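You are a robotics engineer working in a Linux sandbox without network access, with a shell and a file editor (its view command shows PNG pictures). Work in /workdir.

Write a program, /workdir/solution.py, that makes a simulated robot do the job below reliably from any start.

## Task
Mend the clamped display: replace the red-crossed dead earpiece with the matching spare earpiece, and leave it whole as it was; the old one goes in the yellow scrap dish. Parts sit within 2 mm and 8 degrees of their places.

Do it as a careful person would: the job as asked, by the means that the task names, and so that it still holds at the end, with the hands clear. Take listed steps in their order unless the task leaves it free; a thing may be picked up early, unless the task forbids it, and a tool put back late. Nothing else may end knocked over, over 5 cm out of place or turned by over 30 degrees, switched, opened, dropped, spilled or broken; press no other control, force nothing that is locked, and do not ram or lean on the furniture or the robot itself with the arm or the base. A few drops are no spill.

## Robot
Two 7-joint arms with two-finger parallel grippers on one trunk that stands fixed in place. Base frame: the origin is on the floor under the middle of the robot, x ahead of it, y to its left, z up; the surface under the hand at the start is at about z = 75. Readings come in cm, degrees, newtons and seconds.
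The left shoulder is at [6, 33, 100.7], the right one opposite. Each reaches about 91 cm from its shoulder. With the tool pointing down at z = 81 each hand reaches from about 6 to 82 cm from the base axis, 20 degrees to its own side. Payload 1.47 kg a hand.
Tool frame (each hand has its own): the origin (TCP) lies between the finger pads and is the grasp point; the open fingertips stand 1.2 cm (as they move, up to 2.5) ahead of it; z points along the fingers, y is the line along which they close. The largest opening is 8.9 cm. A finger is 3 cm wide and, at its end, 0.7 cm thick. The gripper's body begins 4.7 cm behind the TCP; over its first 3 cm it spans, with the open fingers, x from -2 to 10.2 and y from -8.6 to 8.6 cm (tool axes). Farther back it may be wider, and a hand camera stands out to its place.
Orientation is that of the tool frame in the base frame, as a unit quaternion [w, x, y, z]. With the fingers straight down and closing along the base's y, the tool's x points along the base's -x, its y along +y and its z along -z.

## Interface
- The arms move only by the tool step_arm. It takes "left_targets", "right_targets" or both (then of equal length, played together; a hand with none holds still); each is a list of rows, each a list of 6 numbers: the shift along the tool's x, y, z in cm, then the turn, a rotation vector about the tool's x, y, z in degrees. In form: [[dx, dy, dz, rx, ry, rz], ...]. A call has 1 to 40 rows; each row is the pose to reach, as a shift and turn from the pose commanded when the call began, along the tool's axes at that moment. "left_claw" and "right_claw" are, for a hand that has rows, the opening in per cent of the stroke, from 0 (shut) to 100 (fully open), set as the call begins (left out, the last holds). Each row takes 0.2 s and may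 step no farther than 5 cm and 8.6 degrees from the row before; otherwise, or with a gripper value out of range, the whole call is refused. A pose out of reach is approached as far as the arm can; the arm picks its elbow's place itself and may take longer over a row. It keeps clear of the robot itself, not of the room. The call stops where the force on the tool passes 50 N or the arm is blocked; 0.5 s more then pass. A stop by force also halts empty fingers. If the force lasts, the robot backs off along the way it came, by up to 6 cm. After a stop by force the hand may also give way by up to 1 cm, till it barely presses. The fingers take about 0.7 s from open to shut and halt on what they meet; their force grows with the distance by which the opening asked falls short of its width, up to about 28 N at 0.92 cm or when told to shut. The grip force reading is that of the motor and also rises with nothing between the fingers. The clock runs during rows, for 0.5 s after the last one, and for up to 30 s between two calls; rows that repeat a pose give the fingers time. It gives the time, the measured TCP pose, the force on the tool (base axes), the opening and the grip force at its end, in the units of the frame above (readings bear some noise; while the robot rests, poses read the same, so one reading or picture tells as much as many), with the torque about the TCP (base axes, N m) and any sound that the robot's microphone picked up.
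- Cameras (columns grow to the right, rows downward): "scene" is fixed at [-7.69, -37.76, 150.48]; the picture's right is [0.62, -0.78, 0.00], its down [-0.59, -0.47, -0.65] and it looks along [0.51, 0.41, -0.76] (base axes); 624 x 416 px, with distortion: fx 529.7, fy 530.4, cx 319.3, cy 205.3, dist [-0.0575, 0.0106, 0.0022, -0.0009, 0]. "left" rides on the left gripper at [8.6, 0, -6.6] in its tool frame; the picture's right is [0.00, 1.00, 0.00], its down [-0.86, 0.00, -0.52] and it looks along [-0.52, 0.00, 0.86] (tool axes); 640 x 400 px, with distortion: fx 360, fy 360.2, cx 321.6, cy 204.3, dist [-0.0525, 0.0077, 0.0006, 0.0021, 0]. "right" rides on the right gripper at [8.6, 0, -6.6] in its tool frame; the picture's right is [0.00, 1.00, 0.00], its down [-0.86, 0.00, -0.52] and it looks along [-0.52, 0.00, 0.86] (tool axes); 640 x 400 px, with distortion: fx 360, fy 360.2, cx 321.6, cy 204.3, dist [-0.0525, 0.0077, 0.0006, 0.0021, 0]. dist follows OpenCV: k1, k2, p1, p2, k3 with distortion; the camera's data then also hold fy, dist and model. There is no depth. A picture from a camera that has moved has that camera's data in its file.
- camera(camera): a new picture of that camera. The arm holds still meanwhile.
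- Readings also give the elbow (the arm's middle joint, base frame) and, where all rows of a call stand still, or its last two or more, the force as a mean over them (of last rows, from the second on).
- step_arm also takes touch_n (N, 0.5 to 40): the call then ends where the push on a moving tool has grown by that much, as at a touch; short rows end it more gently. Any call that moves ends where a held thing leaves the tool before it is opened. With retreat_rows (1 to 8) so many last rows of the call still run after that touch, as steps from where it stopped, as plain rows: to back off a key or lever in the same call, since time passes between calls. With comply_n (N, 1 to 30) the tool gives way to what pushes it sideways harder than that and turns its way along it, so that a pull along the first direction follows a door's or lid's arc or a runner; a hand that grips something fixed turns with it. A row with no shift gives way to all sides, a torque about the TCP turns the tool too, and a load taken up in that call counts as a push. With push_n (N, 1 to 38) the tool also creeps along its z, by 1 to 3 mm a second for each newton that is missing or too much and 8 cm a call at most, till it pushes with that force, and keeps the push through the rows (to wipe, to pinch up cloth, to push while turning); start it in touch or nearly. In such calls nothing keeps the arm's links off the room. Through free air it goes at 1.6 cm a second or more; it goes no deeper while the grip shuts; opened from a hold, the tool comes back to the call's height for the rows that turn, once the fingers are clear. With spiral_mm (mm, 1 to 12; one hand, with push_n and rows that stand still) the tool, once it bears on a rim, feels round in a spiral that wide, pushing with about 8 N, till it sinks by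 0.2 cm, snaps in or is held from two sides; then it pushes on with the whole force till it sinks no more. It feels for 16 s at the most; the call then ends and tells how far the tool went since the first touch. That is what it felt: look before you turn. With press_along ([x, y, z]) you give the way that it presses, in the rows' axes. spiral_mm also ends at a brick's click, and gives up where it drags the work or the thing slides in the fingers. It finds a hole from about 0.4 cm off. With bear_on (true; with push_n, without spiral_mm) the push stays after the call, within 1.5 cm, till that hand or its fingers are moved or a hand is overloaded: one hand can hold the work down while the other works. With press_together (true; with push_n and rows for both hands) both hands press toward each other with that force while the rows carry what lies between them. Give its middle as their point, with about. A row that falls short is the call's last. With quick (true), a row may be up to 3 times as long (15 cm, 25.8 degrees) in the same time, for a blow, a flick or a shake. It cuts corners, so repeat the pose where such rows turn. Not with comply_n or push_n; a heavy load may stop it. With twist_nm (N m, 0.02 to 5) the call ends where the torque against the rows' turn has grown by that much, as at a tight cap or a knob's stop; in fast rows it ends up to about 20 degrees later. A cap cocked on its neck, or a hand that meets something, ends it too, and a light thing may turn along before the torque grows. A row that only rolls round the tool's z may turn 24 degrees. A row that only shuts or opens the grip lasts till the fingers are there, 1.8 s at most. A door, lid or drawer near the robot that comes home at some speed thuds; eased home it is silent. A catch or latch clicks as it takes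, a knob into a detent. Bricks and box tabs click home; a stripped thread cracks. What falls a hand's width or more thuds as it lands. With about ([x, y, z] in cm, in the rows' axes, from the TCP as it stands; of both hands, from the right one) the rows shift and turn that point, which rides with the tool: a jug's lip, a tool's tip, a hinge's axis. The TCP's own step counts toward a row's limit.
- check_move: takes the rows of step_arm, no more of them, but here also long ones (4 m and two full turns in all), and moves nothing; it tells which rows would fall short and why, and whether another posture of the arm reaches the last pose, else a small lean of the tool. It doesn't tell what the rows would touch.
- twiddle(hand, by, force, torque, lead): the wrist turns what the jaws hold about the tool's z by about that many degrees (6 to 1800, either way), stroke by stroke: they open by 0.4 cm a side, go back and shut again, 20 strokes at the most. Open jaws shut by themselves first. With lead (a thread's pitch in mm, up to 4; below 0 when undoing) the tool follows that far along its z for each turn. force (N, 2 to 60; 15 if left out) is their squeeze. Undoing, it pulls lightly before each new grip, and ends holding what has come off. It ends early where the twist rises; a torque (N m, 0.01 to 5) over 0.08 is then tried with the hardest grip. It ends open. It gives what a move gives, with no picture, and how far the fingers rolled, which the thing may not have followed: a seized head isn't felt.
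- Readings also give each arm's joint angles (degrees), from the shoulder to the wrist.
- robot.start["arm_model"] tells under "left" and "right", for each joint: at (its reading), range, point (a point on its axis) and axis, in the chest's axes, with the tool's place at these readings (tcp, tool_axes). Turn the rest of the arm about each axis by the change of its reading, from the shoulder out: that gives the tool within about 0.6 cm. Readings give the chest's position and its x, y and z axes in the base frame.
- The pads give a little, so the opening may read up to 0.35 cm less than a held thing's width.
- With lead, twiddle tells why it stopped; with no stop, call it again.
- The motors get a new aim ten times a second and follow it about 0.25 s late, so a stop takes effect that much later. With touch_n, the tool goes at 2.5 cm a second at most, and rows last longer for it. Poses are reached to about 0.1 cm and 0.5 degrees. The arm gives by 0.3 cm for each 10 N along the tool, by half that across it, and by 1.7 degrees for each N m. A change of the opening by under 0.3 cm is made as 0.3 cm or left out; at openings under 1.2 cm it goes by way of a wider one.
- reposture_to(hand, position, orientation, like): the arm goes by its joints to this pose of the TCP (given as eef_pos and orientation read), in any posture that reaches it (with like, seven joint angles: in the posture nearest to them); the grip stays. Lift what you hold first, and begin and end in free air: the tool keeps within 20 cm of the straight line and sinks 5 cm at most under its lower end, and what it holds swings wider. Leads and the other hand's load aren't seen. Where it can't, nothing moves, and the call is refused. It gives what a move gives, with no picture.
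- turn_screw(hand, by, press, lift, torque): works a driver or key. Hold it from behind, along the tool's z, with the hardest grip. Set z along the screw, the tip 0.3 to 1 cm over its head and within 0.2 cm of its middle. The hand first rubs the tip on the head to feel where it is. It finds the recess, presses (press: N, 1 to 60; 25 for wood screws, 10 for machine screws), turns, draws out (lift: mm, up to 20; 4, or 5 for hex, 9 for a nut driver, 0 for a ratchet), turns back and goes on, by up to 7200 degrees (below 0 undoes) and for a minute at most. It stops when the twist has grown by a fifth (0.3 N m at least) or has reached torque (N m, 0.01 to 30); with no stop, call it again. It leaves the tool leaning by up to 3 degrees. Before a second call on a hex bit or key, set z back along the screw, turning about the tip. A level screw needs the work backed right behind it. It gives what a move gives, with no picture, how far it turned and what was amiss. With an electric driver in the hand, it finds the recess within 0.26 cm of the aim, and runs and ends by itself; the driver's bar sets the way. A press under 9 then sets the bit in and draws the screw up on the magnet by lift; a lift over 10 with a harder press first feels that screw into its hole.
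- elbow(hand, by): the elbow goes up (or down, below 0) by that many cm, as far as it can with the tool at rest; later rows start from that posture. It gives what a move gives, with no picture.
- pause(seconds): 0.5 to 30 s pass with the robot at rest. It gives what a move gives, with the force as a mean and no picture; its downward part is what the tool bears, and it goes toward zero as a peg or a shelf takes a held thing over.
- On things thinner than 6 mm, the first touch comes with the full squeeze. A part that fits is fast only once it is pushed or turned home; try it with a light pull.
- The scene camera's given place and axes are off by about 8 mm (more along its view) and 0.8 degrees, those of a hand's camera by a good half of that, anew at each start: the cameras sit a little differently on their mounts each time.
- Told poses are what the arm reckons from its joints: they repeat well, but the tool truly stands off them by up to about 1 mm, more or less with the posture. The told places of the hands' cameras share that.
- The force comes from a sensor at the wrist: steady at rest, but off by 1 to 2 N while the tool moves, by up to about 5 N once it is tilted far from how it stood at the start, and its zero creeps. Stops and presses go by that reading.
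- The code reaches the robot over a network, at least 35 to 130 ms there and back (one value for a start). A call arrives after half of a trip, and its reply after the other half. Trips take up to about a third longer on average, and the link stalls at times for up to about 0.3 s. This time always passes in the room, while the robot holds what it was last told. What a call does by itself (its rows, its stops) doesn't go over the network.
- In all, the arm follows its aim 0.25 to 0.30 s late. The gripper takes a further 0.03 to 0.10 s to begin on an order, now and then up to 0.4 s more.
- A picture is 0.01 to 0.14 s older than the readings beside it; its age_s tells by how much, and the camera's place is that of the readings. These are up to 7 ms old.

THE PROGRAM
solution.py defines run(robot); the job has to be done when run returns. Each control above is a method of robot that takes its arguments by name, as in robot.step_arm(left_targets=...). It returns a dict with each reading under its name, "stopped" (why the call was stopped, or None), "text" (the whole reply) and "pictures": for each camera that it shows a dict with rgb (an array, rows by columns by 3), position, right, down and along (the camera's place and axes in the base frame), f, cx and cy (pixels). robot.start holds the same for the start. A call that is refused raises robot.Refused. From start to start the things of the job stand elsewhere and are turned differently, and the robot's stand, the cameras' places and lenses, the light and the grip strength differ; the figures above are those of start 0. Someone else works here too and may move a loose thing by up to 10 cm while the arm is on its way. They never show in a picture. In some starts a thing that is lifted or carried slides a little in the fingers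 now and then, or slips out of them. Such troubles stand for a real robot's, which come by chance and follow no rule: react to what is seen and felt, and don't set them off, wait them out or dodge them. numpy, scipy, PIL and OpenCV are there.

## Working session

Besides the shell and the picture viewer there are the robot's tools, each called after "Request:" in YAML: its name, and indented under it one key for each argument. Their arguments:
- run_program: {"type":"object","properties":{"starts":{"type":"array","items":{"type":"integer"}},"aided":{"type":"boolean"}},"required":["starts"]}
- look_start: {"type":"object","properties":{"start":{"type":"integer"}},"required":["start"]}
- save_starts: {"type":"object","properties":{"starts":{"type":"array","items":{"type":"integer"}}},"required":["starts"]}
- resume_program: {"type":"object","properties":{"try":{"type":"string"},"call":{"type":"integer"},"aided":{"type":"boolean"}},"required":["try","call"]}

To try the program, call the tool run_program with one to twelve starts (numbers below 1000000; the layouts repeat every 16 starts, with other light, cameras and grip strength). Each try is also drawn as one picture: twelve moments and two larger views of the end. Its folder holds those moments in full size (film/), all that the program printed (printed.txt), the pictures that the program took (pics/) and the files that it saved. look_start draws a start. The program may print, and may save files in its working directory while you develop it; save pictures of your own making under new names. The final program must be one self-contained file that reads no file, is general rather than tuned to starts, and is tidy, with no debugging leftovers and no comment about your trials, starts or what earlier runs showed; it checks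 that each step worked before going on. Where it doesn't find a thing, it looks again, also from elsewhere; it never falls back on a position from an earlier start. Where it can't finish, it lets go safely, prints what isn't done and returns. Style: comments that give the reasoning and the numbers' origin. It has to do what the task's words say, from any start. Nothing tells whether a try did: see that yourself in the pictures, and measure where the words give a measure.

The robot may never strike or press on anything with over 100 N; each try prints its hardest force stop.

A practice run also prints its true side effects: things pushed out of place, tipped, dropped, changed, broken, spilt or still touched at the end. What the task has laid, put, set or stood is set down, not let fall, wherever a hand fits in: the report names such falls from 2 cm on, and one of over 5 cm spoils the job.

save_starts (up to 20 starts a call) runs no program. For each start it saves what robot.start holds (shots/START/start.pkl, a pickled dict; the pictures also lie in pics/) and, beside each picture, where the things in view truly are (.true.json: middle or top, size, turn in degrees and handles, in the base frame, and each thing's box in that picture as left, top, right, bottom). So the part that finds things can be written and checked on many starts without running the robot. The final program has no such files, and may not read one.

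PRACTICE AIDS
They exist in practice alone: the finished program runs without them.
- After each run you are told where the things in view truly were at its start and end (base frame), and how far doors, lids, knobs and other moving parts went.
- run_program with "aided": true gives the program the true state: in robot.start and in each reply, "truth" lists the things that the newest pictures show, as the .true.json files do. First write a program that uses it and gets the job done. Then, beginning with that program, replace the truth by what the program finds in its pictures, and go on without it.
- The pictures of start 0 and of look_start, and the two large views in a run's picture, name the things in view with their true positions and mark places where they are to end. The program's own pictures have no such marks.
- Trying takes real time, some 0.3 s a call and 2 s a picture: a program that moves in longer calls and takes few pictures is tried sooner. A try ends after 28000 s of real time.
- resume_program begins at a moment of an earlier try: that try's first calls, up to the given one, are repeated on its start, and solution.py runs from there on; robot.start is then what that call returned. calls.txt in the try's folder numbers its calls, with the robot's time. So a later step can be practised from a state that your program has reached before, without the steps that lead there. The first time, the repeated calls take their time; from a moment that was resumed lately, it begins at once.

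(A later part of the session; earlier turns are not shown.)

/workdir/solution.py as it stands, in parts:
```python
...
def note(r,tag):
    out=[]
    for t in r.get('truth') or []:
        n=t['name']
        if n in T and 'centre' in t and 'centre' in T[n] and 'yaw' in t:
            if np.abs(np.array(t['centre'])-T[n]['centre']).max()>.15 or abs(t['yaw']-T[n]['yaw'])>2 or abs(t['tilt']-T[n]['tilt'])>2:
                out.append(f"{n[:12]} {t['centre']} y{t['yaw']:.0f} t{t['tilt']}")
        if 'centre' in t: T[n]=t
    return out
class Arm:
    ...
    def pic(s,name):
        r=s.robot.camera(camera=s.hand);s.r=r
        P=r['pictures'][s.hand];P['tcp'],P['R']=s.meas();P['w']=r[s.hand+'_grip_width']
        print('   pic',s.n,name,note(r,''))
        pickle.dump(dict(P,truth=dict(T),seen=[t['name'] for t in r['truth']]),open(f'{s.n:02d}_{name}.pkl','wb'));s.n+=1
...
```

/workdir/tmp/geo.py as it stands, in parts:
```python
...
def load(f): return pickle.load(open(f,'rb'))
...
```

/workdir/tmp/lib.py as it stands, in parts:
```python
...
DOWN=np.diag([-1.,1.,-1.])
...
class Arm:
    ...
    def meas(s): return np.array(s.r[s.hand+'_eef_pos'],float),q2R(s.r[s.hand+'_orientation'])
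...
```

Request:
run_program:
  starts: [1,2,5,11]
  aided: true

```text
start 1: the program crashed; ended at 4 s after 3 calls; force stops 0; side effects: none; picture: runs/010_start1/film.png
truly, at the start (base frame, cm): matching spare earpiece middle [31.9, -1.2, 76.2], turned -85.0 degrees; earpiece bracket middle [43.2, -3.0, 77.1], turned -90.0 degrees; red-crossed dead earpiece middle [44.4, -4.0, 76.9], turned -90.0 degrees; yellow scrap dish top [34.1, -29.4, 75.4], turned -79.0 degrees; glue brush middle [52.0, 8.8, 75.4], turned -90.0 degrees; test button middle [54.5, 17.5, 77.3], slid to -0.0 (shut 0.0, open 0.2); cleaner lid middle [63.3, -8.5, 86.7], turned to -0.0 degrees (shut 0.0, open 105.0); logic board middle [53.5, -1.0, 75.1], turned -86.0 degrees; curing button middle [57.0, -29.0, 81.3], slid to -0.0 (shut 0.0, open 0.2); broad spare earpiece middle [31.2, 4.4, 76.2], turned -85.0 degrees; charging pad middle [59.5, 8.2, 75.5], turned -90.0 degrees; speaker tester middle [57.5, 20.5, 76.3], turned -90.0 degrees; yellow scrap dish middle [34.1, -29.4, 75.8], turned -79.0 degrees; glue pot lid middle [53.8, -15.3, 76.6], turned -90.0 degrees; red spares mat middle [31.9, -3.1, 75.5], turned -85.0 degrees; narrow spare earpiece middle [32.4, -6.3, 76.2], turned -85.0 degrees
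truly, at the end (base frame, cm): matching spare earpiece middle [31.9, -1.2, 76.2], turned -85.0 degrees; earpiece bracket middle [43.2, -3.0, 77.1], turned -90.0 degrees; red-crossed dead earpiece middle [44.4, -4.0, 76.9], turned -90.0 degrees; yellow scrap dish top [34.1, -29.4, 75.4], turned -79.0 degrees; narrow spare earpiece middle [32.4, -6.3, 76.2], turned -85.0 degrees; red spares mat middle [31.9, -3.1, 75.5], turned -85.0 degrees; glue pot lid middle [53.8, -15.3, 76.6], turned -90.0 degrees; logic board middle [53.5, -8.5, 75.1], turned -95.0 degrees; cleaner lid middle [63.3, -8.5, 86.7], turned to -0.0 degrees (shut 0.0, open 105.0); broad spare earpiece middle [31.2, 4.4, 76.2], turned -85.0 degrees; ultraviolet glue pot middle [53.8, -15.3, 75.9], turned -90.0 degrees; cleaner start button middle [57.6, -13.5, 78.3], slid to -0.0 (shut 0.0, open 0.2); logic board middle [53.5, -1.0, 75.1], turned -86.0 degrees; ultrasonic cleaner middle [63.5, -8.5, 80.7], turned -90.0 degrees; yellow scrap dish middle [34.1, -29.4, 75.8], turned -79.0 degrees; glue brush middle [52.0, 8.8, 75.4], turned -90.0 degrees
truly, parts that move: test button slides from 0 (shut) to 2 (open) mm: -0 at the start, -0 to -0 on the way, -0 at the end; cleaner lid turns from 0 (shut) to 105 (open) degrees: -0 at the start, -0 to -0 on the way, -0 at the end; curing button slides from 0 (shut) to 2 (open) mm: -0 at the start, -0 to -0 on the way, -0 at the end; cleaner start button slides from 0 (shut) to 2 (open) mm: -0 at the start, -0 to -0 on the way, -0 at the end; curing drawer slides from 0 (shut) to 150 (open) mm: 0 at the start, 0 to 0 on the way, 0 at the end; heat dial turns from 0 (shut) to 180 (open) degrees: 0 at the start, 0 to 0 on the way, 0 at the end
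2.0 [ 35.  33. 108.] -> [-0.11  0.03 -0.08] F [0.0, -0.1, 0.0] w 8.88 0.0 [] ['logic board [53.5, -8.5, 75.1] y-95 t0']
3.5 [39.2 -9.  97. ] -> [ 0.01  0.02 -0.01] F [-0.1, 0.3, 0.4] w 8.88 0.0 [] ['logic board [53.5, -1.0, 75.1] y-86 t0']
Traceback (most recent call last):
  File "solution.py", line 54, in run
    A.go(at(-4,-6,97),DOWN,step=4,hold=1);A.pic('over')
                                          ~~~~~^^^^^^^^
  File "solution.py", line 42, in pic
    P=r['pictures'][s.hand];P['tcp'],P['R']=s.meas();P['w']=r[s.hand+'_grip_width']
                                            ~~~~~~^^
  File "solution.py", line 24, in meas
    def meas(s): return np.array(s.r[s.hand+'_eef_pos'],float),q2R(s.r[s.hand+'_orientation'])
                                 ~~~^^^^^^^^^^^^^^^^^^^
KeyError: 'right_eef_pos'

start 2: the program crashed; ended at 4 s after 3 calls; force stops 0; side effects: none; picture: runs/010_start2/film.png
truly, at the start (base frame, cm): matching spare earpiece middle [43.3, -15.5, 76.2], turned -86.0 degrees; earpiece bracket middle [53.2, -13.0, 77.1], turned -90.0 degrees; red-crossed dead earpiece middle [54.4, -14.0, 76.9], turned -90.0 degrees; yellow scrap dish top [49.2, -41.2, 75.4], turned -112.0 degrees; yellow scrap dish middle [49.2, -41.2, 75.8], turned -112.0 degrees; narrow spare earpiece middle [43.7, -20.6, 76.2], turned -86.0 degrees; curing button middle [67.0, -39.0, 81.3], slid to -0.0 (shut 0.0, open 0.2); red spares mat middle [43.3, -17.3, 75.5], turned -86.0 degrees; glue pot lid middle [63.8, -25.3, 76.6], turned -90.0 degrees; ultraviolet glue pot middle [63.8, -25.3, 75.9], turned -90.0 degrees; cleaner start button middle [67.6, -23.5, 78.3], slid to -0.0 (shut 0.0, open 0.2); broad spare earpiece middle [42.7,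 -9.9, 76.2], turned -86.0 degrees; logic board middle [63.5, -18.5, 75.1], turned -95.0 degrees; curing drawer middle [70.4, -35.5, 76.5], slid to 0.0 (shut 0.0, open 15.0); cleaner lid middle [73.3, -18.5, 86.7], turned to -0.0 degrees (shut 0.0, open 105.0); curing box middle [73.5, -35.5, 78.1], turned -90.0 degrees
truly, at the end (base frame, cm): matching spare earpiece middle [43.3, -15.5, 76.2], turned -86.0 degrees; earpiece bracket middle [53.2, -13.0, 77.1], turned -90.0 degrees; red-crossed dead earpiece middle [54.4, -14.0, 76.9], turned -90.0 degrees; yellow scrap dish top [49.2, -41.2, 75.4], turned -112.0 degrees; narrow spare earpiece middle [43.7, -20.6, 76.2], turned -86.0 degrees; red spares mat middle [43.3, -17.3, 75.5], turned -86.0 degrees; broad spare earpiece middle [42.7, -9.9, 76.2], turned -86.0 degrees; glue pot lid middle [63.8, -25.3, 76.6], turned -90.0 degrees; logic board middle [63.5, -18.5, 75.1], turned -95.0 degrees; cleaner lid middle [73.3, -18.5, 86.7], turned to -0.0 degrees (shut 0.0, open 105.0); ultraviolet glue pot middle [63.8, -25.3, 75.9], turned -90.0 degrees; cleaner start button middle [67.6, -23.5, 78.3], slid to -0.0 (shut 0.0, open 0.2); logic board middle [63.5, -11.0, 75.1], turned -86.0 degrees; ultrasonic cleaner middle [73.5, -18.5, 80.7], turned -90.0 degrees; glue brush middle [62.0, -1.2, 75.4], turned -90.0 degrees; yellow scrap dish middle [49.2, -41.2, 75.8], turned -112.0 degrees
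truly, parts that move: curing button slides from 0 (shut) to 2 (open) mm: -0 at the start, -0 to -0 on the way, -0 at the end; cleaner start button slides from 0 (shut) to 2 (open) mm: -0 at the start, -0 to -0 on the way, -0 at the end; curing drawer slides from 0 (shut) to 150 (open) mm: 0 at the start, 0 to 0 on the way, 0 at the end; cleaner lid turns from 0 (shut) to 105 (open) degrees: -0 at the start, -0 to -0 on the way, -0 at the end
2.4 [ 35.  33. 108.] -> [-0.03  0.02 -0.04] F [0.4, 0.0, 0.6] w 8.88 0.2 [] []
4.2 [ 49.2 -19.   97. ] -> [ 0.01  0.02 -0.06] F [0.1, 0.4, -0.2] w 8.88 0.1 [] ['logic board [63.5, -11.0, 75.1] y-86 t0']
Traceback (most recent call last):
  File "solution.py", line 54, in run
    A.go(at(-4,-6,97),DOWN,step=4,hold=1);A.pic('over')
                                          ~~~~~^^^^^^^^
  File "solution.py", line 42, in pic
    P=r['pictures'][s.hand];P['tcp'],P['R']=s.meas();P['w']=r[s.hand+'_grip_width']
                                            ~~~~~~^^
  File "solution.py", line 24, in meas
    def meas(s): return np.array(s.r[s.hand+'_eef_pos'],float),q2R(s.r[s.hand+'_orientation'])
                                 ~~~^^^^^^^^^^^^^^^^^^^
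KeyError: 'right_eef_pos'

start 5: the program crashed; ended at 5 s after 3 calls; force stops 0; side effects: none; picture: runs/010_start5/film.png
truly, at the start (base frame, cm): matching spare earpiece middle [32.8, -13.6, 76.2], turned -96.0 degrees; earpiece bracket middle [43.2, -13.0, 77.1], turned -90.0 degrees; red-crossed dead earpiece middle [44.4, -14.0, 76.9], turned -90.0 degrees; yellow scrap dish top [42.1, -42.3, 75.4], turned -68.0 degrees; broad spare earpiece middle [33.2, -7.9, 76.2], turned -96.0 degrees; test button middle [54.5, 7.5, 77.3], slid to -0.0 (shut 0.0, open 0.2); glue brush middle [52.0, -1.2, 75.4], turned -90.0 degrees; speaker tester middle [57.5, 10.5, 76.3], turned -90.0 degrees; red spares mat middle [32.4, -15.4, 75.5], turned -96.0 degrees; curing button middle [57.0, -39.0, 81.3], slid to -0.0 (shut 0.0, open 0.2); logic board middle [53.5, -11.0, 75.1], turned -86.0 degrees; charging pad middle [59.5, -1.8, 75.5], turned -90.0 degrees; yellow scrap dish middle [42.1, -42.3, 75.8], turned -68.0 degrees; narrow spare earpiece middle [32.3, -18.7, 76.2], turned -96.0 degrees; heat dial middle [55.3, 21.4, 77.9], turned to 0.0 degrees (shut 0.0, open 180.0); cleaner lid middle [63.3, -18.5, 86.7], turned to -0.0 degrees (shut 0.0, open 105.0)
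truly, at the end (base frame, cm): matching spare earpiece middle [32.8, -13.6, 76.2], turned -96.0 degrees; earpiece bracket middle [43.2, -13.0, 77.1], turned -90.0 degrees; red-crossed dead earpiece middle [44.4, -14.0, 76.9], turned -90.0 degrees; yellow scrap dish top [42.1, -42.3, 75.4], turned -68.0 degrees; narrow spare earpiece middle [32.3, -18.7, 76.2], turned -96.0 degrees; red spares mat middle [32.4, -15.4, 75.5], turned -96.0 degrees; broad spare earpiece middle [33.2, -7.9, 76.2], turned -96.0 degrees; glue pot lid middle [53.8, -25.3, 76.6], turned -90.0 degrees; logic board middle [53.5, -18.5, 75.1], turned -95.0 degrees; cleaner lid middle [63.3, -18.5, 86.7], turned to -0.0 degrees (shut 0.0, open 105.0); ultraviolet glue pot middle [53.8, -25.3, 75.9], turned -90.0 degrees; cleaner start button middle [57.6, -23.5, 78.3], slid to -0.0 (shut 0.0, open 0.2); logic board middle [53.5, -11.0, 75.1], turned -86.0 degrees; ultrasonic cleaner middle [63.5, -18.5, 80.7], turned -90.0 degrees; glue brush middle [52.0, -1.2, 75.4], turned -90.0 degrees; curing button middle [57.0, -39.0, 81.3], slid to -0.0 (shut 0.0, open 0.2)
truly, parts that move: test button slides from 0 (shut) to 2 (open) mm: -0 at the start, -0 to -0 on the way, -0 at the end; curing button slides from 0 (shut) to 2 (open) mm: -0 at the start, -0 to -0 on the way, -0 at the end; heat dial turns from 0 (shut) to 180 (open) degrees: 0 at the start, 0 to 0 on the way, 0 at the end; cleaner lid turns from 0 (shut) to 105 (open) degrees: -0 at the start, -0 to -0 on the way, -0 at the end; heating plate switch turns from -9 (shut) to 9 (open) degrees: -9 at the start, -9 to -9 on the way, -9 at the end; curing drawer slides from 0 (shut) to 150 (open) mm: 0 at the start, 0 to 0 on the way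, 0 at the end; cleaner start button slides from 0 (shut) to 2 (open) mm: -0 at the start, -0 to -0 on the way, -0 at the end
2.2 [ 35.  33. 108.] -> [-0.02  0.03 -0.05] F [-0.1, -0.2, 0.1] w 8.9 0.1 [] []
4.8 [ 39.2 -19.   97. ] -> [-0.03  0.07 -0.03] F [0.1, -0.1, -0.1] w 8.9 0.0 [] ['logic board [53.5, -18.5, 75.1] y-95 t0', 'logic board [53.5, -11.0, 75.1] y-86 t0']
Traceback (most recent call last):
  File "solution.py", line 54, in run
    A.go(at(-4,-6,97),DOWN,step=4,hold=1);A.pic('over')
                                          ~~~~~^^^^^^^^
  File "solution.py", line 42, in pic
    P=r['pictures'][s.hand];P['tcp'],P['R']=s.meas();P['w']=r[s.hand+'_grip_width']
                                            ~~~~~~^^
  File "solution.py", line 24, in meas
    def meas(s): return np.array(s.r[s.hand+'_eef_pos'],float),q2R(s.r[s.hand+'_orientation'])
                                 ~~~^^^^^^^^^^^^^^^^^^^
KeyError: 'right_eef_pos'

start 11: the program crashed; ended at 5 s after 3 calls; force stops 0; side effects: none; picture: runs/010_start11/film.png
truly, at the start (base frame, cm): matching spare earpiece middle [52.2, -2.9, 76.2], turned -92.0 degrees; selfie camera middle [62.4, -3.0, 77.0], turned -90.0 degrees; earpiece bracket middle [63.2, -3.0, 77.1], turned -90.0 degrees; red-crossed dead earpiece middle [64.4, -4.0, 76.9], turned -90.0 degrees; yellow scrap dish top [54.2, -21.6, 75.4], turned -76.0 degrees; yellow scrap dish middle [54.2, -21.6, 75.8], turned -76.0 degrees; curing button middle [77.0, -29.0, 81.3], slid to -0.0 (shut 0.0, open 0.2); new screen middle [43.7, -60.7, 75.1], turned 180.0 degrees; broad spare earpiece middle [52.3, 2.8, 76.2], turned -92.0 degrees; yellow microfibre cloth middle [79.8, -41.2, 75.1], its own corners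 [[71.6, -33.3, 75.1], [71.9, -49.0, 75.1], [87.6, -48.9, 75.1], [87.3, -33.2, 75.1]], 100% lying open; glue pot lid middle [73.8, -15.3, 76.6], turned -90.0 degrees; curing drawer middle [80.4, -25.5, 76.5], slid to 0.0 (shut 0.0, open 15.0); narrow spare earpiece middle [52.1, -8.0, 76.2], turned -92.0 degrees; ultraviolet glue pot middle [73.8, -15.3, 75.9], turned -90.0 degrees; curing box middle [83.5, -25.5, 78.1], turned -90.0 degrees; red spares mat middle [52.0, -4.7, 75.5], turned -92.0 degrees
truly, at the end (base frame, cm): matching spare earpiece middle [52.2, -2.9, 76.2], turned -92.0 degrees; earpiece bracket middle [63.2, -3.0, 77.1], turned -90.0 degrees; red-crossed dead earpiece middle [64.4, -4.0, 76.9], turned -90.0 degrees; yellow scrap dish top [54.2, -21.6, 75.4], turned -76.0 degrees; narrow spare earpiece middle [52.1, -8.0, 76.2], turned -92.0 degrees; red spares mat middle [52.0, -4.7, 75.5], turned -92.0 degrees; broad spare earpiece middle [52.3, 2.8, 76.2], turned -92.0 degrees; yellow scrap dish middle [54.2, -21.6, 75.8], turned -76.0 degrees; glue pot lid middle [73.8, -15.3, 76.6], turned -90.0 degrees; logic board middle [73.5, -8.5, 75.1], turned -95.0 degrees; cleaner lid middle [83.3, -8.5, 86.7], turned to -0.0 degrees (shut 0.0, open 105.0); ultraviolet glue pot middle [73.8, -15.3, 75.9], turned -90.0 degrees; cleaner start button middle [77.6, -13.5, 78.3], slid to -0.0 (shut 0.0, open 0.2); logic board middle [73.5, -1.0, 75.1], turned -86.0 degrees; ultrasonic cleaner middle [83.5, -8.5, 80.7], turned -90.0 degrees; glue brush middle [72.0, 8.8, 75.4], turned -90.0 degrees
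truly, parts that move: curing button slides from 0 (shut) to 2 (open) mm: -0 at the start, -0 to -0 on the way, -0 at the end; curing drawer slides from 0 (shut) to 150 (open) mm: 0 at the start, 0 to 0 on the way, 0 at the end; cleaner lid turns from 0 (shut) to 105 (open) degrees: -0 at the start, -0 to -0 on the way, -0 at the end; cleaner start button slides from 0 (shut) to 2 (open) mm: -0 at the start, -0 to -0 on the way, -0 at the end
2.0 [ 35.  33. 108.] -> [ 0.    0.04 -0.02] F [0.2, -0.2, 0.3] w 8.87 0.1 [] []
4.5 [59.2 -9.  97. ] -> [0.01 0.07 0.01] F [0.0, 0.2, 0.5] w 8.87 0.1 [] ['logic board [73.5, -1.0, 75.1] y-86 t0']
Traceback (most recent call last):
  File "solution.py", line 54, in run
    A.go(at(-4,-6,97),DOWN,step=4,hold=1);A.pic('over')
                                          ~~~~~^^^^^^^^
  File "solution.py", line 42, in pic
    P=r['pictures'][s.hand];P['tcp'],P['R']=s.meas();P['w']=r[s.hand+'_grip_width']
                                            ~~~~~~^^
  File "solution.py", line 24, in meas
    def meas(s): return np.array(s.r[s.hand+'_eef_pos'],float),q2R(s.r[s.hand+'_orientation'])
                                 ~~~^^^^^^^^^^^^^^^^^^^
KeyError: 'right_eef_pos'
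```

```bash
cd /workdir; python - <<'E'
s=open('solution.py').read()
s=s.replace("r=s.robot.camera(camera=s.hand);s.r=r","r=s.robot.camera(camera=s.hand)").replace("P['w']=r[s.hand","P['w']=s.r[s.hand")
s=s.replace("T={}\n","T={}\nLOG=open('log.txt','w')\nimport builtins\ndef print(*a): builtins.print(*a,file=LOG,flush=True)\n")
s=s.replace("        n=t['name']\n","        n=t['name']\n        if n=='logic board':continue\n")
open('solution.py','w').write(s)
E
```

```text
(no output)
```

Request:
run_program:
  starts: [1,2,5,11]
  aided: true

```text
start 1: the program ran to its end; ended at 166 s after 150 calls; force stops 0; side effects: none; picture: runs/011_start1/film.png
truly, at the start (base frame, cm): matching spare earpiece middle [31.9, -1.2, 76.2], turned -85.0 degrees; earpiece bracket middle [43.2, -3.0, 77.1], turned -90.0 degrees; red-crossed dead earpiece middle [44.4, -4.0, 76.9], turned -90.0 degrees; yellow scrap dish top [34.1, -29.4, 75.4], turned -79.0 degrees; glue brush middle [52.0, 8.8, 75.4], turned -90.0 degrees; test button middle [54.5, 17.5, 77.3], slid to -0.0 (shut 0.0, open 0.2); cleaner lid middle [63.3, -8.5, 86.7], turned to -0.0 degrees (shut 0.0, open 105.0); logic board middle [53.5, -1.0, 75.1], turned -86.0 degrees; curing button middle [57.0, -29.0, 81.3], slid to -0.0 (shut 0.0, open 0.2); broad spare earpiece middle [31.2, 4.4, 76.2], turned -85.0 degrees; charging pad middle [59.5, 8.2, 75.5], turned -90.0 degrees; speaker tester middle [57.5, 20.5, 76.3], turned -90.0 degrees; yellow scrap dish middle [34.1, -29.4, 75.8], turned -79.0 degrees; glue pot lid middle [53.8, -15.3, 76.6], turned -90.0 degrees; red spares mat middle [31.9, -3.1, 75.5], turned -85.0 degrees; narrow spare earpiece middle [32.4, -6.3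, 76.2], turned -85.0 degrees
truly, at the end (base frame, cm): matching spare earpiece middle [44.4, -4.0, 76.9], turned -90.0 degrees; earpiece bracket middle [43.2, -3.0, 77.1], turned -90.0 degrees; red-crossed dead earpiece middle [34.1, -29.4, 75.6], turned -79.0 degrees; yellow scrap dish top [34.1, -29.4, 75.4], turned -79.0 degrees; narrow spare earpiece middle [32.4, -6.3, 76.2], turned -85.0 degrees; red spares mat middle [31.9, -3.1, 75.5], turned -85.0 degrees; glue pot lid middle [53.8, -15.3, 76.6], turned -90.0 degrees; logic board middle [53.5, -8.5, 75.1], turned -95.0 degrees; cleaner lid middle [63.3, -8.5, 86.7], turned to -0.0 degrees (shut 0.0, open 105.0); broad spare earpiece middle [31.2, 4.4, 76.2], turned -85.0 degrees; ultraviolet glue pot middle [53.8, -15.3, 75.9], turned -90.0 degrees; cleaner start button middle [57.6, -13.5, 78.3], slid to -0.0 (shut 0.0, open 0.2); logic board middle [53.5, -1.0, 75.1], turned -86.0 degrees; ultrasonic cleaner middle [63.5, -8.5, 80.7], turned -90.0 degrees; yellow scrap dish middle [34.1, -29.4, 75.8], turned -79.0 degrees; glue brush middle [52.0, 8.8, 75.4], turned -90.0 degrees
truly, parts that move: test button slides from 0 (shut) to 2 (open) mm: -0 at the start, -0 to -0 on the way, -0 at the end; cleaner lid turns from 0 (shut) to 105 (open) degrees: -0 at the start, -0 to -0 on the way, -0 at the end; curing button slides from 0 (shut) to 2 (open) mm: -0 at the start, -0 to -0 on the way, -0 at the end; cleaner start button slides from 0 (shut) to 2 (open) mm: -0 at the start, -0 to -0 on the way, -0 at the end; curing drawer slides from 0 (shut) to 150 (open) mm: 0 at the start, 0 to 0 on the way, 0 at the end; heat dial turns from 0 (shut) to 180 (open) degrees: 0 at the start, 0 to 0 on the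 way, 0 at the end

start 2: the program ran to its end; ended at 174 s after 150 calls; force stops 0; side effects: none; picture: runs/011_start2/film.png
truly, at the start (base frame, cm): matching spare earpiece middle [43.3, -15.5, 76.2], turned -86.0 degrees; earpiece bracket middle [53.2, -13.0, 77.1], turned -90.0 degrees; red-crossed dead earpiece middle [54.4, -14.0, 76.9], turned -90.0 degrees; yellow scrap dish top [49.2, -41.2, 75.4], turned -112.0 degrees; yellow scrap dish middle [49.2, -41.2, 75.8], turned -112.0 degrees; narrow spare earpiece middle [43.7, -20.6, 76.2], turned -86.0 degrees; curing button middle [67.0, -39.0, 81.3], slid to -0.0 (shut 0.0, open 0.2); red spares mat middle [43.3, -17.3, 75.5], turned -86.0 degrees; glue pot lid middle [63.8, -25.3, 76.6], turned -90.0 degrees; ultraviolet glue pot middle [63.8, -25.3, 75.9], turned -90.0 degrees; cleaner start button middle [67.6, -23.5, 78.3], slid to -0.0 (shut 0.0, open 0.2); broad spare earpiece middle [42.7, -9.9, 76.2], turned -86.0 degrees; logic board middle [63.5, -18.5, 75.1], turned -95.0 degrees; curing drawer middle [70.4, -35.5, 76.5], slid to 0.0 (shut 0.0, open 15.0); cleaner lid middle [73.3, -18.5, 86.7], turned to -0.0 degrees (shut 0.0, open 105.0); curing box middle [73.5, -35.5, 78.1], turned -90.0 degrees
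truly, at the end (base frame, cm): matching spare earpiece middle [54.4, -14.0, 76.9], turned -90.0 degrees; earpiece bracket middle [53.2, -13.0, 77.1], turned -90.0 degrees; red-crossed dead earpiece middle [49.3, -41.2, 75.6], turned -112.0 degrees; yellow scrap dish top [49.2, -41.2, 75.4], turned -112.0 degrees; narrow spare earpiece middle [43.7, -20.6, 76.2], turned -86.0 degrees; red spares mat middle [43.3, -17.3, 75.5], turned -86.0 degrees; broad spare earpiece middle [42.7, -9.9, 76.2], turned -86.0 degrees; glue pot lid middle [63.8, -25.3, 76.6], turned -90.0 degrees; logic board middle [63.5, -18.5, 75.1], turned -95.0 degrees; cleaner lid middle [73.3, -18.5, 86.7], turned to -0.0 degrees (shut 0.0, open 105.0); ultraviolet glue pot middle [63.8, -25.3, 75.9], turned -90.0 degrees; cleaner start button middle [67.6, -23.5, 78.3], slid to -0.0 (shut 0.0, open 0.2); logic board middle [63.5, -11.0, 75.1], turned -86.0 degrees; ultrasonic cleaner middle [73.5, -18.5, 80.7], turned -90.0 degrees; yellow scrap dish middle [49.2, -41.2, 75.8], turned -112.0 degrees; glue brush middle [62.0, -1.2, 75.4], turned -90.0 degrees
truly, parts that move: curing button slides from 0 (shut) to 2 (open) mm: -0 at the start, -0 to -0 on the way, -0 at the end; cleaner start button slides from 0 (shut) to 2 (open) mm: -0 at the start, -0 to -0 on the way, -0 at the end; curing drawer slides from 0 (shut) to 150 (open) mm: 0 at the start, 0 to 0 on the way, 0 at the end; cleaner lid turns from 0 (shut) to 105 (open) degrees: -0 at the start, -0 to -0 on the way, -0 at the end; test button slides from 0 (shut) to 2 (open) mm: -0 at the start, -0 to -0 on the way, -0 at the end

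start 5: the program ran to its end; ended at 188 s after 167 calls; force stops 0; side effects: none; picture: runs/011_start5/film.png
truly, at the start (base frame, cm): matching spare earpiece middle [32.8, -13.6, 76.2], turned -96.0 degrees; earpiece bracket middle [43.2, -13.0, 77.1], turned -90.0 degrees; red-crossed dead earpiece middle [44.4, -14.0, 76.9], turned -90.0 degrees; yellow scrap dish top [42.1, -42.3, 75.4], turned -68.0 degrees; broad spare earpiece middle [33.2, -7.9, 76.2], turned -96.0 degrees; test button middle [54.5, 7.5, 77.3], slid to -0.0 (shut 0.0, open 0.2); glue brush middle [52.0, -1.2, 75.4], turned -90.0 degrees; speaker tester middle [57.5, 10.5, 76.3], turned -90.0 degrees; red spares mat middle [32.4, -15.4, 75.5], turned -96.0 degrees; curing button middle [57.0, -39.0, 81.3], slid to -0.0 (shut 0.0, open 0.2); logic board middle [53.5, -11.0, 75.1], turned -86.0 degrees; charging pad middle [59.5, -1.8, 75.5], turned -90.0 degrees; yellow scrap dish middle [42.1, -42.3, 75.8], turned -68.0 degrees; narrow spare earpiece middle [32.3, -18.7, 76.2], turned -96.0 degrees; heat dial middle [55.3, 21.4, 77.9], turned to 0.0 degrees (shut 0.0, open 180.0); cleaner lid middle [63.3, -18.5, 86.7], turned to -0.0 degrees (shut 0.0, open 105.0)
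truly, at the end (base frame, cm): matching spare earpiece middle [44.4, -14.0, 76.9], turned -90.0 degrees; earpiece bracket middle [43.2, -13.0, 77.1], turned -90.0 degrees; red-crossed dead earpiece middle [42.1, -42.3, 75.6], turned -68.0 degrees; yellow scrap dish top [42.1, -42.3, 75.4], turned -68.0 degrees; narrow spare earpiece middle [32.3, -18.7, 76.2], turned -96.0 degrees; red spares mat middle [32.4, -15.4, 75.5], turned -96.0 degrees; broad spare earpiece middle [33.2, -7.9, 76.2], turned -96.0 degrees; glue pot lid middle [53.8, -25.3, 76.6], turned -90.0 degrees; logic board middle [53.5, -18.5, 75.1], turned -95.0 degrees; cleaner lid middle [63.3, -18.5, 86.7], turned to -0.0 degrees (shut 0.0, open 105.0); ultraviolet glue pot middle [53.8, -25.3, 75.9], turned -90.0 degrees; cleaner start button middle [57.6, -23.5, 78.3], slid to -0.0 (shut 0.0, open 0.2); logic board middle [53.5, -11.0, 75.1], turned -86.0 degrees; ultrasonic cleaner middle [63.5, -18.5, 80.7], turned -90.0 degrees; glue brush middle [52.0, -1.2, 75.4], turned -90.0 degrees; curing button middle [57.0, -39.0, 81.3], slid to -0.0 (shut 0.0, open 0.2)
truly, parts that move: test button slides from 0 (shut) to 2 (open) mm: -0 at the start, -0 to -0 on the way, -0 at the end; curing button slides from 0 (shut) to 2 (open) mm: -0 at the start, -0 to -0 on the way, -0 at the end; heat dial turns from 0 (shut) to 180 (open) degrees: 0 at the start, 0 to 0 on the way, 0 at the end; cleaner lid turns from 0 (shut) to 105 (open) degrees: -0 at the start, -0 to -0 on the way, -0 at the end; heating plate switch turns from -9 (shut) to 9 (open) degrees: -9 at the start, -9 to -9 on the way, -9 at the end; curing drawer slides from 0 (shut) to 150 (open) mm: 0 at the start, 0 to 0 on the way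, 0 at the end; cleaner start button slides from 0 (shut) to 2 (open) mm: -0 at the start, -0 to -0 on the way, -0 at the end

start 11: the program crashed; ended at 23 s after 28 calls; force stops 0; side effects: ear bracket is still touched; picture: runs/011_start11/film.png
truly, at the start (base frame, cm): matching spare earpiece middle [52.2, -2.9, 76.2], turned -92.0 degrees; selfie camera middle [62.4, -3.0, 77.0], turned -90.0 degrees; earpiece bracket middle [63.2, -3.0, 77.1], turned -90.0 degrees; red-crossed dead earpiece middle [64.4, -4.0, 76.9], turned -90.0 degrees; yellow scrap dish top [54.2, -21.6, 75.4], turned -76.0 degrees; yellow scrap dish middle [54.2, -21.6, 75.8], turned -76.0 degrees; curing button middle [77.0, -29.0, 81.3], slid to -0.0 (shut 0.0, open 0.2); new screen middle [43.7, -60.7, 75.1], turned 180.0 degrees; broad spare earpiece middle [52.3, 2.8, 76.2], turned -92.0 degrees; yellow microfibre cloth middle [79.8, -41.2, 75.1], its own corners [[71.6, -33.3, 75.1], [71.9, -49.0, 75.1], [87.6, -48.9, 75.1], [87.3, -33.2, 75.1]], 100% lying open; glue pot lid middle [73.8, -15.3, 76.6], turned -90.0 degrees; curing drawer middle [80.4, -25.5, 76.5], slid to 0.0 (shut 0.0, open 15.0); narrow spare earpiece middle [52.1, -8.0, 76.2], turned -92.0 degrees; ultraviolet glue pot middle [73.8, -15.3, 75.9], turned -90.0 degrees; curing box middle [83.5, -25.5, 78.1], turned -90.0 degrees; red spares mat middle [52.0, -4.7, 75.5], turned -92.0 degrees
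truly, at the end (base frame, cm): matching spare earpiece middle [52.2, -2.9, 76.2], turned -92.0 degrees; selfie camera middle [62.4, -3.0, 77.0], turned -90.0 degrees; earpiece bracket middle [63.1, -2.8, 78.3], turned -90.0 degrees; red-crossed dead earpiece middle [64.4, -4.0, 76.9], turned -90.0 degrees; yellow scrap dish top [54.2, -21.6, 75.4], turned -76.0 degrees; logic board middle [73.5, -1.0, 75.1], turned -86.0 degrees; red spares mat middle [52.0, -4.7, 75.5], turned -92.0 degrees; logic board middle [73.5, -8.5, 75.1], turned -95.0 degrees; broad spare earpiece middle [52.3, 2.8, 76.2], turned -92.0 degrees; narrow spare earpiece middle [52.1, -8.0, 76.2], turned -92.0 degrees; glue brush middle [72.0, 8.8, 75.4], turned -90.0 degrees; glue pot lid middle [73.8, -15.3, 76.6], turned -90.0 degrees; ultraviolet glue pot middle [73.8, -15.3, 75.9], turned -90.0 degrees; charging pad middle [79.5, 8.2, 75.5], turned -90.0 degrees; ultrasonic cleaner middle [83.5, -8.5, 80.7], turned -90.0 degrees; yellow scrap dish middle [54.2, -21.6, 75.8], turned -76.0 degrees
truly, parts that move: curing button slides from 0 (shut) to 2 (open) mm: -0 at the start, -0 to -0 on the way, -0 at the end; curing drawer slides from 0 (shut) to 150 (open) mm: 0 at the start, 0 to 0 on the way, 0 at the end; cleaner lid turns from 0 (shut) to 105 (open) degrees: -0 at the start, -0 to -0 on the way, -0 at the end; cleaner start button slides from 0 (shut) to 2 (open) mm: -0 at the start, -0 to -0 on the way, -0 at the end
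Traceback (most recent call last):
  File "solution.py", line 106, in run
    move('bracket',lambda:(at(-1,6.5,75),0))
    ~~~~^^^^^^^^^^^^^^^^^^^^^^^^^^^^^^^^^^^^
  File "solution.py", line 99, in move
    if pick(k) and place(k,*dest(),seat): return
                   ~~~~~^^^^^^^^^^^^^^^^
  File "solution.py", line 87, in place
    A.go(np.r_[A.p[:2],p[2]+2.3],step=.06,touch_n=1.5)
    ~~~~^^^^^^^^^^^^^^^^^^^^^^^^^^^^^^^^^^^^^^^^^^^^^^
  File "solution.py", line 37, in go
    s.r=s.robot.step_arm(**a,**kw)
        ~~~~~~~~~~~~~~~~^^^^^^^^^^
Refused: the rows must be a list of 1 to 40 entries
```

```bash
cd /workdir; cut -c1-260 runs/011_start11/log.txt; echo; grep -n -B8 -A12 RETRY runs/011_start5/log.txt | cut -c1-300; grep -h "in hand\|heard" runs/011_start{1,2,5}/log.txt | cut -c1-200
```

```text
1.8 [ 35.  33. 108.] -> [ 0.    0.04 -0.08] F [0.2, -0.4, 0.2] w 8.87 0.1 [] []
4.3 [59.2 -9.  97. ] -> [-0.03  0.02  0.03] F [0.1, 0.2, 0.2] w 8.87 0.1 [] []
   pic 0 over []
5.7 [59.2  6.  90. ] -> [-0.04 -8.18  3.77] F [-0.2, -0.3, -0.2] w 8.87 0.0 [] []
   pic 1 overpark []
7.0 [58.2  7.  79. ] -> [ 0.83 -8.95 14.5 ] F [-0.1, -0.1, 0.3] w 5.28 0.0 [] []
   pic 2 fing60 []
8.4 [58.2  7.  79. ] -> [ 0.75 -8.76 14.11] F [0.0, 0.0, 0.2] w 2.0 0.1 [] []
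   pic 3 fing22 []
9.3 [58.2  7.  83. ] -> [ 0.72 -8.57  9.91] F [-0.1, 0.0, 0.1] w 2.0 0.0 [] []
10.8 [68.2 -4.  83. ] -> [-7.47  1.92  8.  ] F [-0.1, 0.2, 0.0] w 8.87 0.1 [] []
   pic 4 jig []
11.7 [60.73 -2.08 91.  ] -> [0. 0. 0.] F [0.1, 0.1, 0.3] w 8.87 0.1 [] []
12.4 [67.2 -3.  81.5] -> [-6.02  1.    8.59] F [0.1, 0.2, 0.2] w 5.28 0.0 [] []
   pic 5 bracket_look []
13.7 [63.2 -3.  81.5] -> [ 0.08 -0.07  0.01] F [0.0, 0.0, 0.1] w 2.67 0.0 [] []
14.7 [63.2 -3.  80.4] -> [ 0.09 -0.06  0.03] F [-0.1, 0.1, 0.5] w 2.67 0.1 [] []
   pic 6 bracket_hover []
17.5 [63.2  -3.   79.36] -> [ 0.07 -0.04  0.06] F [0.2, 0.2, 0.4] w 2.67 0.1 [] []
19.3 [63.2  -3.   79.36] -> [ 0.07 -0.03  0.05] F [-0.2, 0.4, 0.3] w 1.77 16.5 ['heard: pop'] []
   pic 7 bracket_grip []
20.7 [63.2  -3.   80.36] -> [ 0.06 -0.06  0.06] F [0.1, 0.0, 0.3] w 1.77 17.0 [] ['earpiece bra [63.2, -3.0, 78.1] y-90 t0']
21.7 [63.2 -3.  80.6] -> [ 0.06 -0.04  0.  ] F [-0.1, 0.0, 0.3] w 1.77 16.5 [] ['earpiece bra [63.2, -3.0, 78.3] y-90 t0']
   pic 8 bracket_lift []
22.5 [62.2  3.5 80.6] -> [ 0.92 -6.3   0.02] F [-0.1, 0.2, 0.0] w 1.77 16.7 [] ['earpiece bra [63.1, -2.8, 78.3] y-90 t0']
23.3 [62.2  3.5 78.5] -> [ 0.92 -6.28  2.13] F [-0.3, 0.0, 0.3] w 1.77 15.9 [] []
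   pic 9 bracket_held []
   in hand [-0.02 -0.02 -2.63] 0.0 0

64-69.0 [ 43.86 -13.    79.36] -> [-0.01  0.04  0.01] F [0.5, -0.1, 0.0] w 1.22 16.6 [] []
65-   pic 20 dead_grip []
66-70.4 [ 43.86 -13.    80.36] -> [-0.03  0.03 -0.06] F [0.0, -0.3, 0.0] w 1.22 17.0 [] ['red-crossed  [44.4, -14.0, 77.9] y-90 t0']
67-71.4 [ 43.86 -13.    80.6 ] -> [-0.04  0.01 -0.05] F [0.0, -0.1, -0.1] w 1.22 16.9 [] ['red-crossed  [44.4, -14.0, 78.1] y-90 t0']
68-   pic 21 dead_lift []
69-73.2 [ 41.22 -41.58  80.6 ] -> [ 1.44 15.62  0.02] F [0.1, -0.3, 0.0] w 0.51 0.0 ['stopped in row 7 (right hand): the held thing left the tool; the commanded pose is now the measured one'] ['red-crossed  [43.8, -21.3, 76.9] y-84 t0']
70-75.2 [ 41.22 -41.58  78.9 ] -> [ 0.02 -0.    0.02] F [0.1, 0.1, 0.0] w 0.51 0.1 [] []
71-   pic 22 dead_held []
72:RETRY dead
73-76.9 [ 41.22 -41.58  90.  ] -> [-0.05 -0.01  0.02] F [-0.2, -0.1, 0.1] w 5.28 0.0 [] []
74-   pic 23 dead_lost []
75-77.7 [ 41.22 -41.58  90.  ] -> [-0.04 -0.    0.01] F [-0.1, 0.0, 0.1] w 5.28 0.1 [] []
76-80.1 [ 47.14 -19.94  81.5 ] -> [-0.03  0.05 -0.05] F [0.1, -0.3, 0.0] w 5.28 0.1 [] []
77-   pic 24 dead_look []
78-81.2 [ 43.16 -20.36  81.5 ] -> [-0.01 -0.11  0.02] F [0.0, 0.0, 0.2] w 1.98 0.0 [] []
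79-82.2 [ 43.16 -20.36  80.4 ] -> [-0.02 -0.04 -0.02] F [0.0, 0.0, 0.1] w 1.98 0.0 [] []
80-   pic 25 dead_hover []
81-85.0 [ 43.16 -20.36  79.36] -> [ 0.01  0.   -0.08] F [0.3, -0.1, -0.1] w 1.98 0.1 [] []
82-86.2 [ 43.16 -20.36  79.36] -> [ 0.01 -0.02  0.03] F [0.1, -0.1, 0.2] w 1.22 17.7 [] ['red-crossed  [43.8, -21.3, 77.1] y-84 t0']
83-   pic 26 dead_grip []
84-87.7 [ 43.16 -20.36  80.36] -> [-0.01 -0.06 -0.04] F [0.0, -0.2, 0.0] w 1.22 18.4 [] ['red-crossed  [43.8, -21.4, 78.0] y-84 t0']
21.3 [43.2  -3.   80.36] -> [ 0.02 -0.01  0.  ] F [-0.1, 0.2, 0.0] w 1.76 18.9 ['heard: pop'] ['earpiece bra [43.2, -3.0, 78.1] y-90 t0']
   in hand [-0.02 -0.03 -2.54] 0.0 0
41.0 [40.7  -3.   80.36] -> [-0.03  0.03  0.  ] F [0.1, 0.0, 0.3] w 0.88 17.5 ['heard: pop'] ['selfie camer [42.4, -3.0, 78.0] y-90 t0']
   in hand [-0.05  0.02 -2.61] 0.0 0
   in hand [-0.04  0.07 -2.6 ] 0.0 0
   in hand [ 0.06 -0.01 -2.61] 0.0 1
   in hand [-0.03  0.01 -2.59] 0.0 1
131.4 [40.7  -3.   79.87] -> [ 0.04  0.05 -0.17] F [-6.7, -4.2, 19.4] w 0.0 16.6 ['heard: snap'] []
   in hand [-0.04  0.05 -2.63] 0.0 0
161.0 [43.2 -3.  80. ] -> [ 0.02  0.06 -0.16] F [-6.8, -5.1, 20.3] w 0.0 16.7 ['heard: snap'] []
22.8 [ 53.2  -13.    80.36] -> [-0.01  0.04  0.06] F [-0.2, -0.1, -0.2] w 1.77 17.0 ['heard: pop'] ['earpiece bra [53.2, -13.0, 78.1] y-90 t0']
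   in hand [ 0.03  0.02 -2.72] 0.0 0
43.2 [ 50.7  -13.    80.36] -> [-0.03  0.    0.05] F [-0.3, -0.1, -0.1] w 0.87 18.5 ['heard: pop'] ['selfie camer [52.4, -13.0, 78.1] y-90 t0']
   in hand [ 0.09  0.07 -2.64] 0.0 0
   in hand [ 0.1  -0.04 -2.65] 0.0 1
   in hand [ 0.   -0.02 -2.53] 0.0 1
   in hand [ 0.01 -0.02 -2.58] 0.0 0
137.4 [ 50.7  -13.    79.86] -> [ 0.13  0.11 -0.15] F [-4.0, -2.6, 18.4] w 0.0 20.4 ['heard: snap'] []
   in hand [-0.01 -0.01 -2.56] 0.0 0
168.6 [ 53.2  -13.    80.01] -> [ 0.15  0.11 -0.14] F [-4.8, -2.9, 19.3] w 0.0 19.7 ['heard: snap'] []
23.3 [ 43.2  -13.    80.36] -> [0.08 0.02 0.  ] F [0.0, 0.1, -0.2] w 1.76 16.4 ['heard: pop'] ['earpiece bra [43.2, -13.0, 78.1] y-90 t0']
   in hand [-0.05  0.06 -2.65] 0.0 0
41.5 [ 40.7  -13.    79.36] -> [0.02 0.02 0.  ] F [0.2, -0.2, 0.2] w 0.9 20.6 ['heard: pop'] []
   in hand [-0.02  0.01 -2.58] 0.0 0
   in hand [-0.01  0.   -2.58] 0.0 0
   in hand [-0.01  0.   -2.56] 0.0 0
   in hand [-0.03 -0.07 -2.56] 0.0 0
152.9 [ 40.7  -13.    79.87] -> [ 0.08  0.   -0.17] F [-6.4, -0.4, 20.1] w 0.0 21.8 ['heard: snap'] []
   in hand [-0.08 -0.03 -2.55] 0.0 0
183.0 [ 43.2  -13.    80.02] -> [ 0.03  0.   -0.17] F [-8.9, -1.0, 22.0] w 0.0 22.5 ['heard: snap'] []
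```

```bash
cd /workdir; cp solution.py tmp/aided1.py; python - <<'E'
import pickle
for i in range(16):
    s=pickle.load(open(f'shots/{i}/start.pkl','rb'))
    print(i,s['right_eef_pos'],s['right_joint angles'],s['left_eef_pos'],s['left_joint angles'])
print(s['arm_model']['right'])
E
cat > solution.py <<'E'
exec(open('/workdir/tmp/lib.py').read()) if False else None
E
cat tmp/lib.py > solution.py; cat >> solution.py <<'E'
def run(robot):
    import io,contextlib
    L=Arm(robot,'left');A=Arm(robot,'right')
    def go(A,*a,**k):
        with contextlib.redirect_stdout(io.StringIO()): A.go(*a,**k)
        print(a[0],A.r[A.hand+'_eef_pos'],A.r[A.hand+'_joint angles'],A.r[A.hand+'_elbow'],A.r['stopped'],[k for k in A.r if not k.startswith(('left','right'))])
    go(L,[35,33,108],step=4)
    go(A,[59,-9,97],DOWN)
    print(robot.check_move(right_targets=[[0,15,7,0,0,0]])['text'])
    go(A,[59,6,90],DOWN)
    print(A.r['text'])
    go(A,[50,-15,97],DOWN)
    r=robot.reposture_to(hand='right',position=[50,-15,97],orientation=[0,0,1,0],like=[73,-44,-42,127,-28,89,-139]);print(r['text'])
    A.r=r;A.p,A.R=A.meas()
    for p in ([59,6,90],[59,8,79],[68,-4,83],[62,8,79],[55,-30,82],[43,-42,82],[30,-30,82],[28,8,82],[40,10,82]): go(A,p,DOWN)
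E
```

```text
0 [38.31, -25.9, 105.89] [73.1, -43.7, -41.8, 127.1, -27.6, 88.7, -139.0] [45.65, 7.65, 100.07] [27.3, -1.0, 5.3, 112.5, 0.1, 68.5, -147.5]
1 [40.61, -22.2, 104.66] [77.9, -36.3, -45.7, 124.8, -25.3, 83.1, -138.4] [45.45, 8.63, 101.62] [28.6, -2.7, 3.0, 111.8, 0.1, 70.9, -148.4]
2 [43.55, -34.35, 101.94] [65.9, -38.1, -52.9, 126.3, -29.9, 80.4, -154.8] [38.93, 4.52, 109.9] [36.2, -8.0, 4.3, 104.0, 0.5, 84.1, -139.7]
3 [38.21, -26.11, 106.67] [72.7, -43.8, -41.1, 126.1, -27.1, 89.8, -139.4] [49.41, 8.53, 102.93] [13.7, 3.8, 16.2, 102.3, -1.1, 73.9, -149.6]
4 [40.45, -22.46, 105.65] [77.4, -36.5, -44.9, 123.5, -24.9, 84.8, -138.7] [44.29, 13.33, 102.28] [43.4, -9.6, -15.1, 117.8, -2.6, 71.5, -150.7]
5 [40.52, -51.82, 109.94] [-69.2, -20.1, 32.9, 111.7, 10.9, 85.4, 141.1] [39.07, 2.76, 104.6] [32.3, -6.2, 9.6, 110.7, 1.0, 75.4, -138.4]
6 [39.17, -24.62, 108.93] [76.0, -40.3, -41.8, 120.4, -25.5, 91.7, -139.1] [44.72, 11.81, 102.54] [41.0, -7.2, -11.6, 115.0, -1.5, 72.1, -150.1]
7 [35.18, -17.21, 109.52] [62.9, -31.8, -24.7, 121.9, -12.8, 87.6, -137.9] [48.36, 8.31, 106.14] [24.4, 2.1, 6.0, 99.0, -0.2, 78.9, -149.6]
8 [41.8, -19.83, 106.61] [80.8, -31.0, -46.6, 118.8, -22.1, 84.1, -139.0] [36.91, 12.89, 108.78] [61.2, -23.3, -22.2, 118.0, -8.8, 83.8, -138.7]
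9 [41.23, -21.21, 103.51] [79.5, -34.4, -47.5, 125.2, -25.1, 80.6, -138.0] [38.58, 6.53, 105.2] [33.4, -11.7, 5.2, 115.3, 1.0, 76.2, -141.8]
10 [47.2, -34.47, 103.71] [-73.8, -29.6, 58.2, 117.9, 25.4, 79.7, 156.0] [39.04, 3.29, 107.56] [32.8, -6.9, 8.6, 106.6, 1.0, 80.2, -138.9]
11 [53.31, -36.53, 100.74] [-99.4, -23.9, 83.6, 109.7, 24.8, 74.6, 156.6] [37.75, 10.35, 109.17] [43.4, -17.1, -6.6, 113.9, -2.0, 83.2, -142.7]
12 [44.46, -23.7, 100.53] [90.0, -39.5, -60.4, 124.4, -34.2, 79.8, -136.8] [51.8, 9.34, 101.23] [3.9, 8.1, 25.1, 100.6, -3.6, 72.1, -150.1]
13 [42.55, -39.04, 104.18] [-65.0, -31.7, 43.8, 124.6, 21.7, 80.2, 150.3] [45.45, 8.74, 99.45] [28.3, -2.2, 3.3, 114.9, 0.1, 67.3, -148.5]
14 [38.01, -26.35, 109.94] [74.3, -43.6, -39.9, 120.6, -26.3, 94.9, -139.3] [38.71, 5.89, 108.45] [36.8, -10.5, 2.6, 108.9, 0.5, 81.5, -140.8]
15 [38.63, -25.38, 107.9] [74.7, -42.5, -41.4, 123.3, -26.5, 90.9, -139.0] [38.81, 5.2, 106.89] [36.1, -9.7, 3.8, 110.6, 0.7, 78.9, -140.4]
{'at': [74.66, -42.48, -41.44, 123.25, -26.5, 90.95, -139.01], 'range': [[-175.0, 175.0], [-116.0, 118.0], [-175.0, 175.0], [-3.0, 181.0], [-175.0, 175.0], [-95.0, 178.0], [-175.0, 175.0]], 'point': [[6.0, -33.0, 0.0], [6.0, -33.0, 0.0], [0.76, -52.08, 21.61], [4.88, -50.2, 24.27], [32.89, -30.42, 31.85], [32.89, -30.42, 31.85], [38.63, -25.4, 22.17]], 'axis': [[0.0, 0.0, 1.0], [-0.9644, 0.2646, 0.0], [-0.1787, -0.6513, 0.7375], [-0.5938, 0.6691, 0.447], [0.7541, 0.6565, 0.019], [-0.6567, 0.7542, 0.001], [0.0012, 0.0024, -1.0]], 'slides': [False, False, False, False, False, False, False], 'tcp': [38.65, -25.37, 7.19], 'tool_axes': [[-1.0, -0.0009, -0.0012], [-0.0009, 1.0, 0.0024], [0.0012, 0.0024, -1.0]]}
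```

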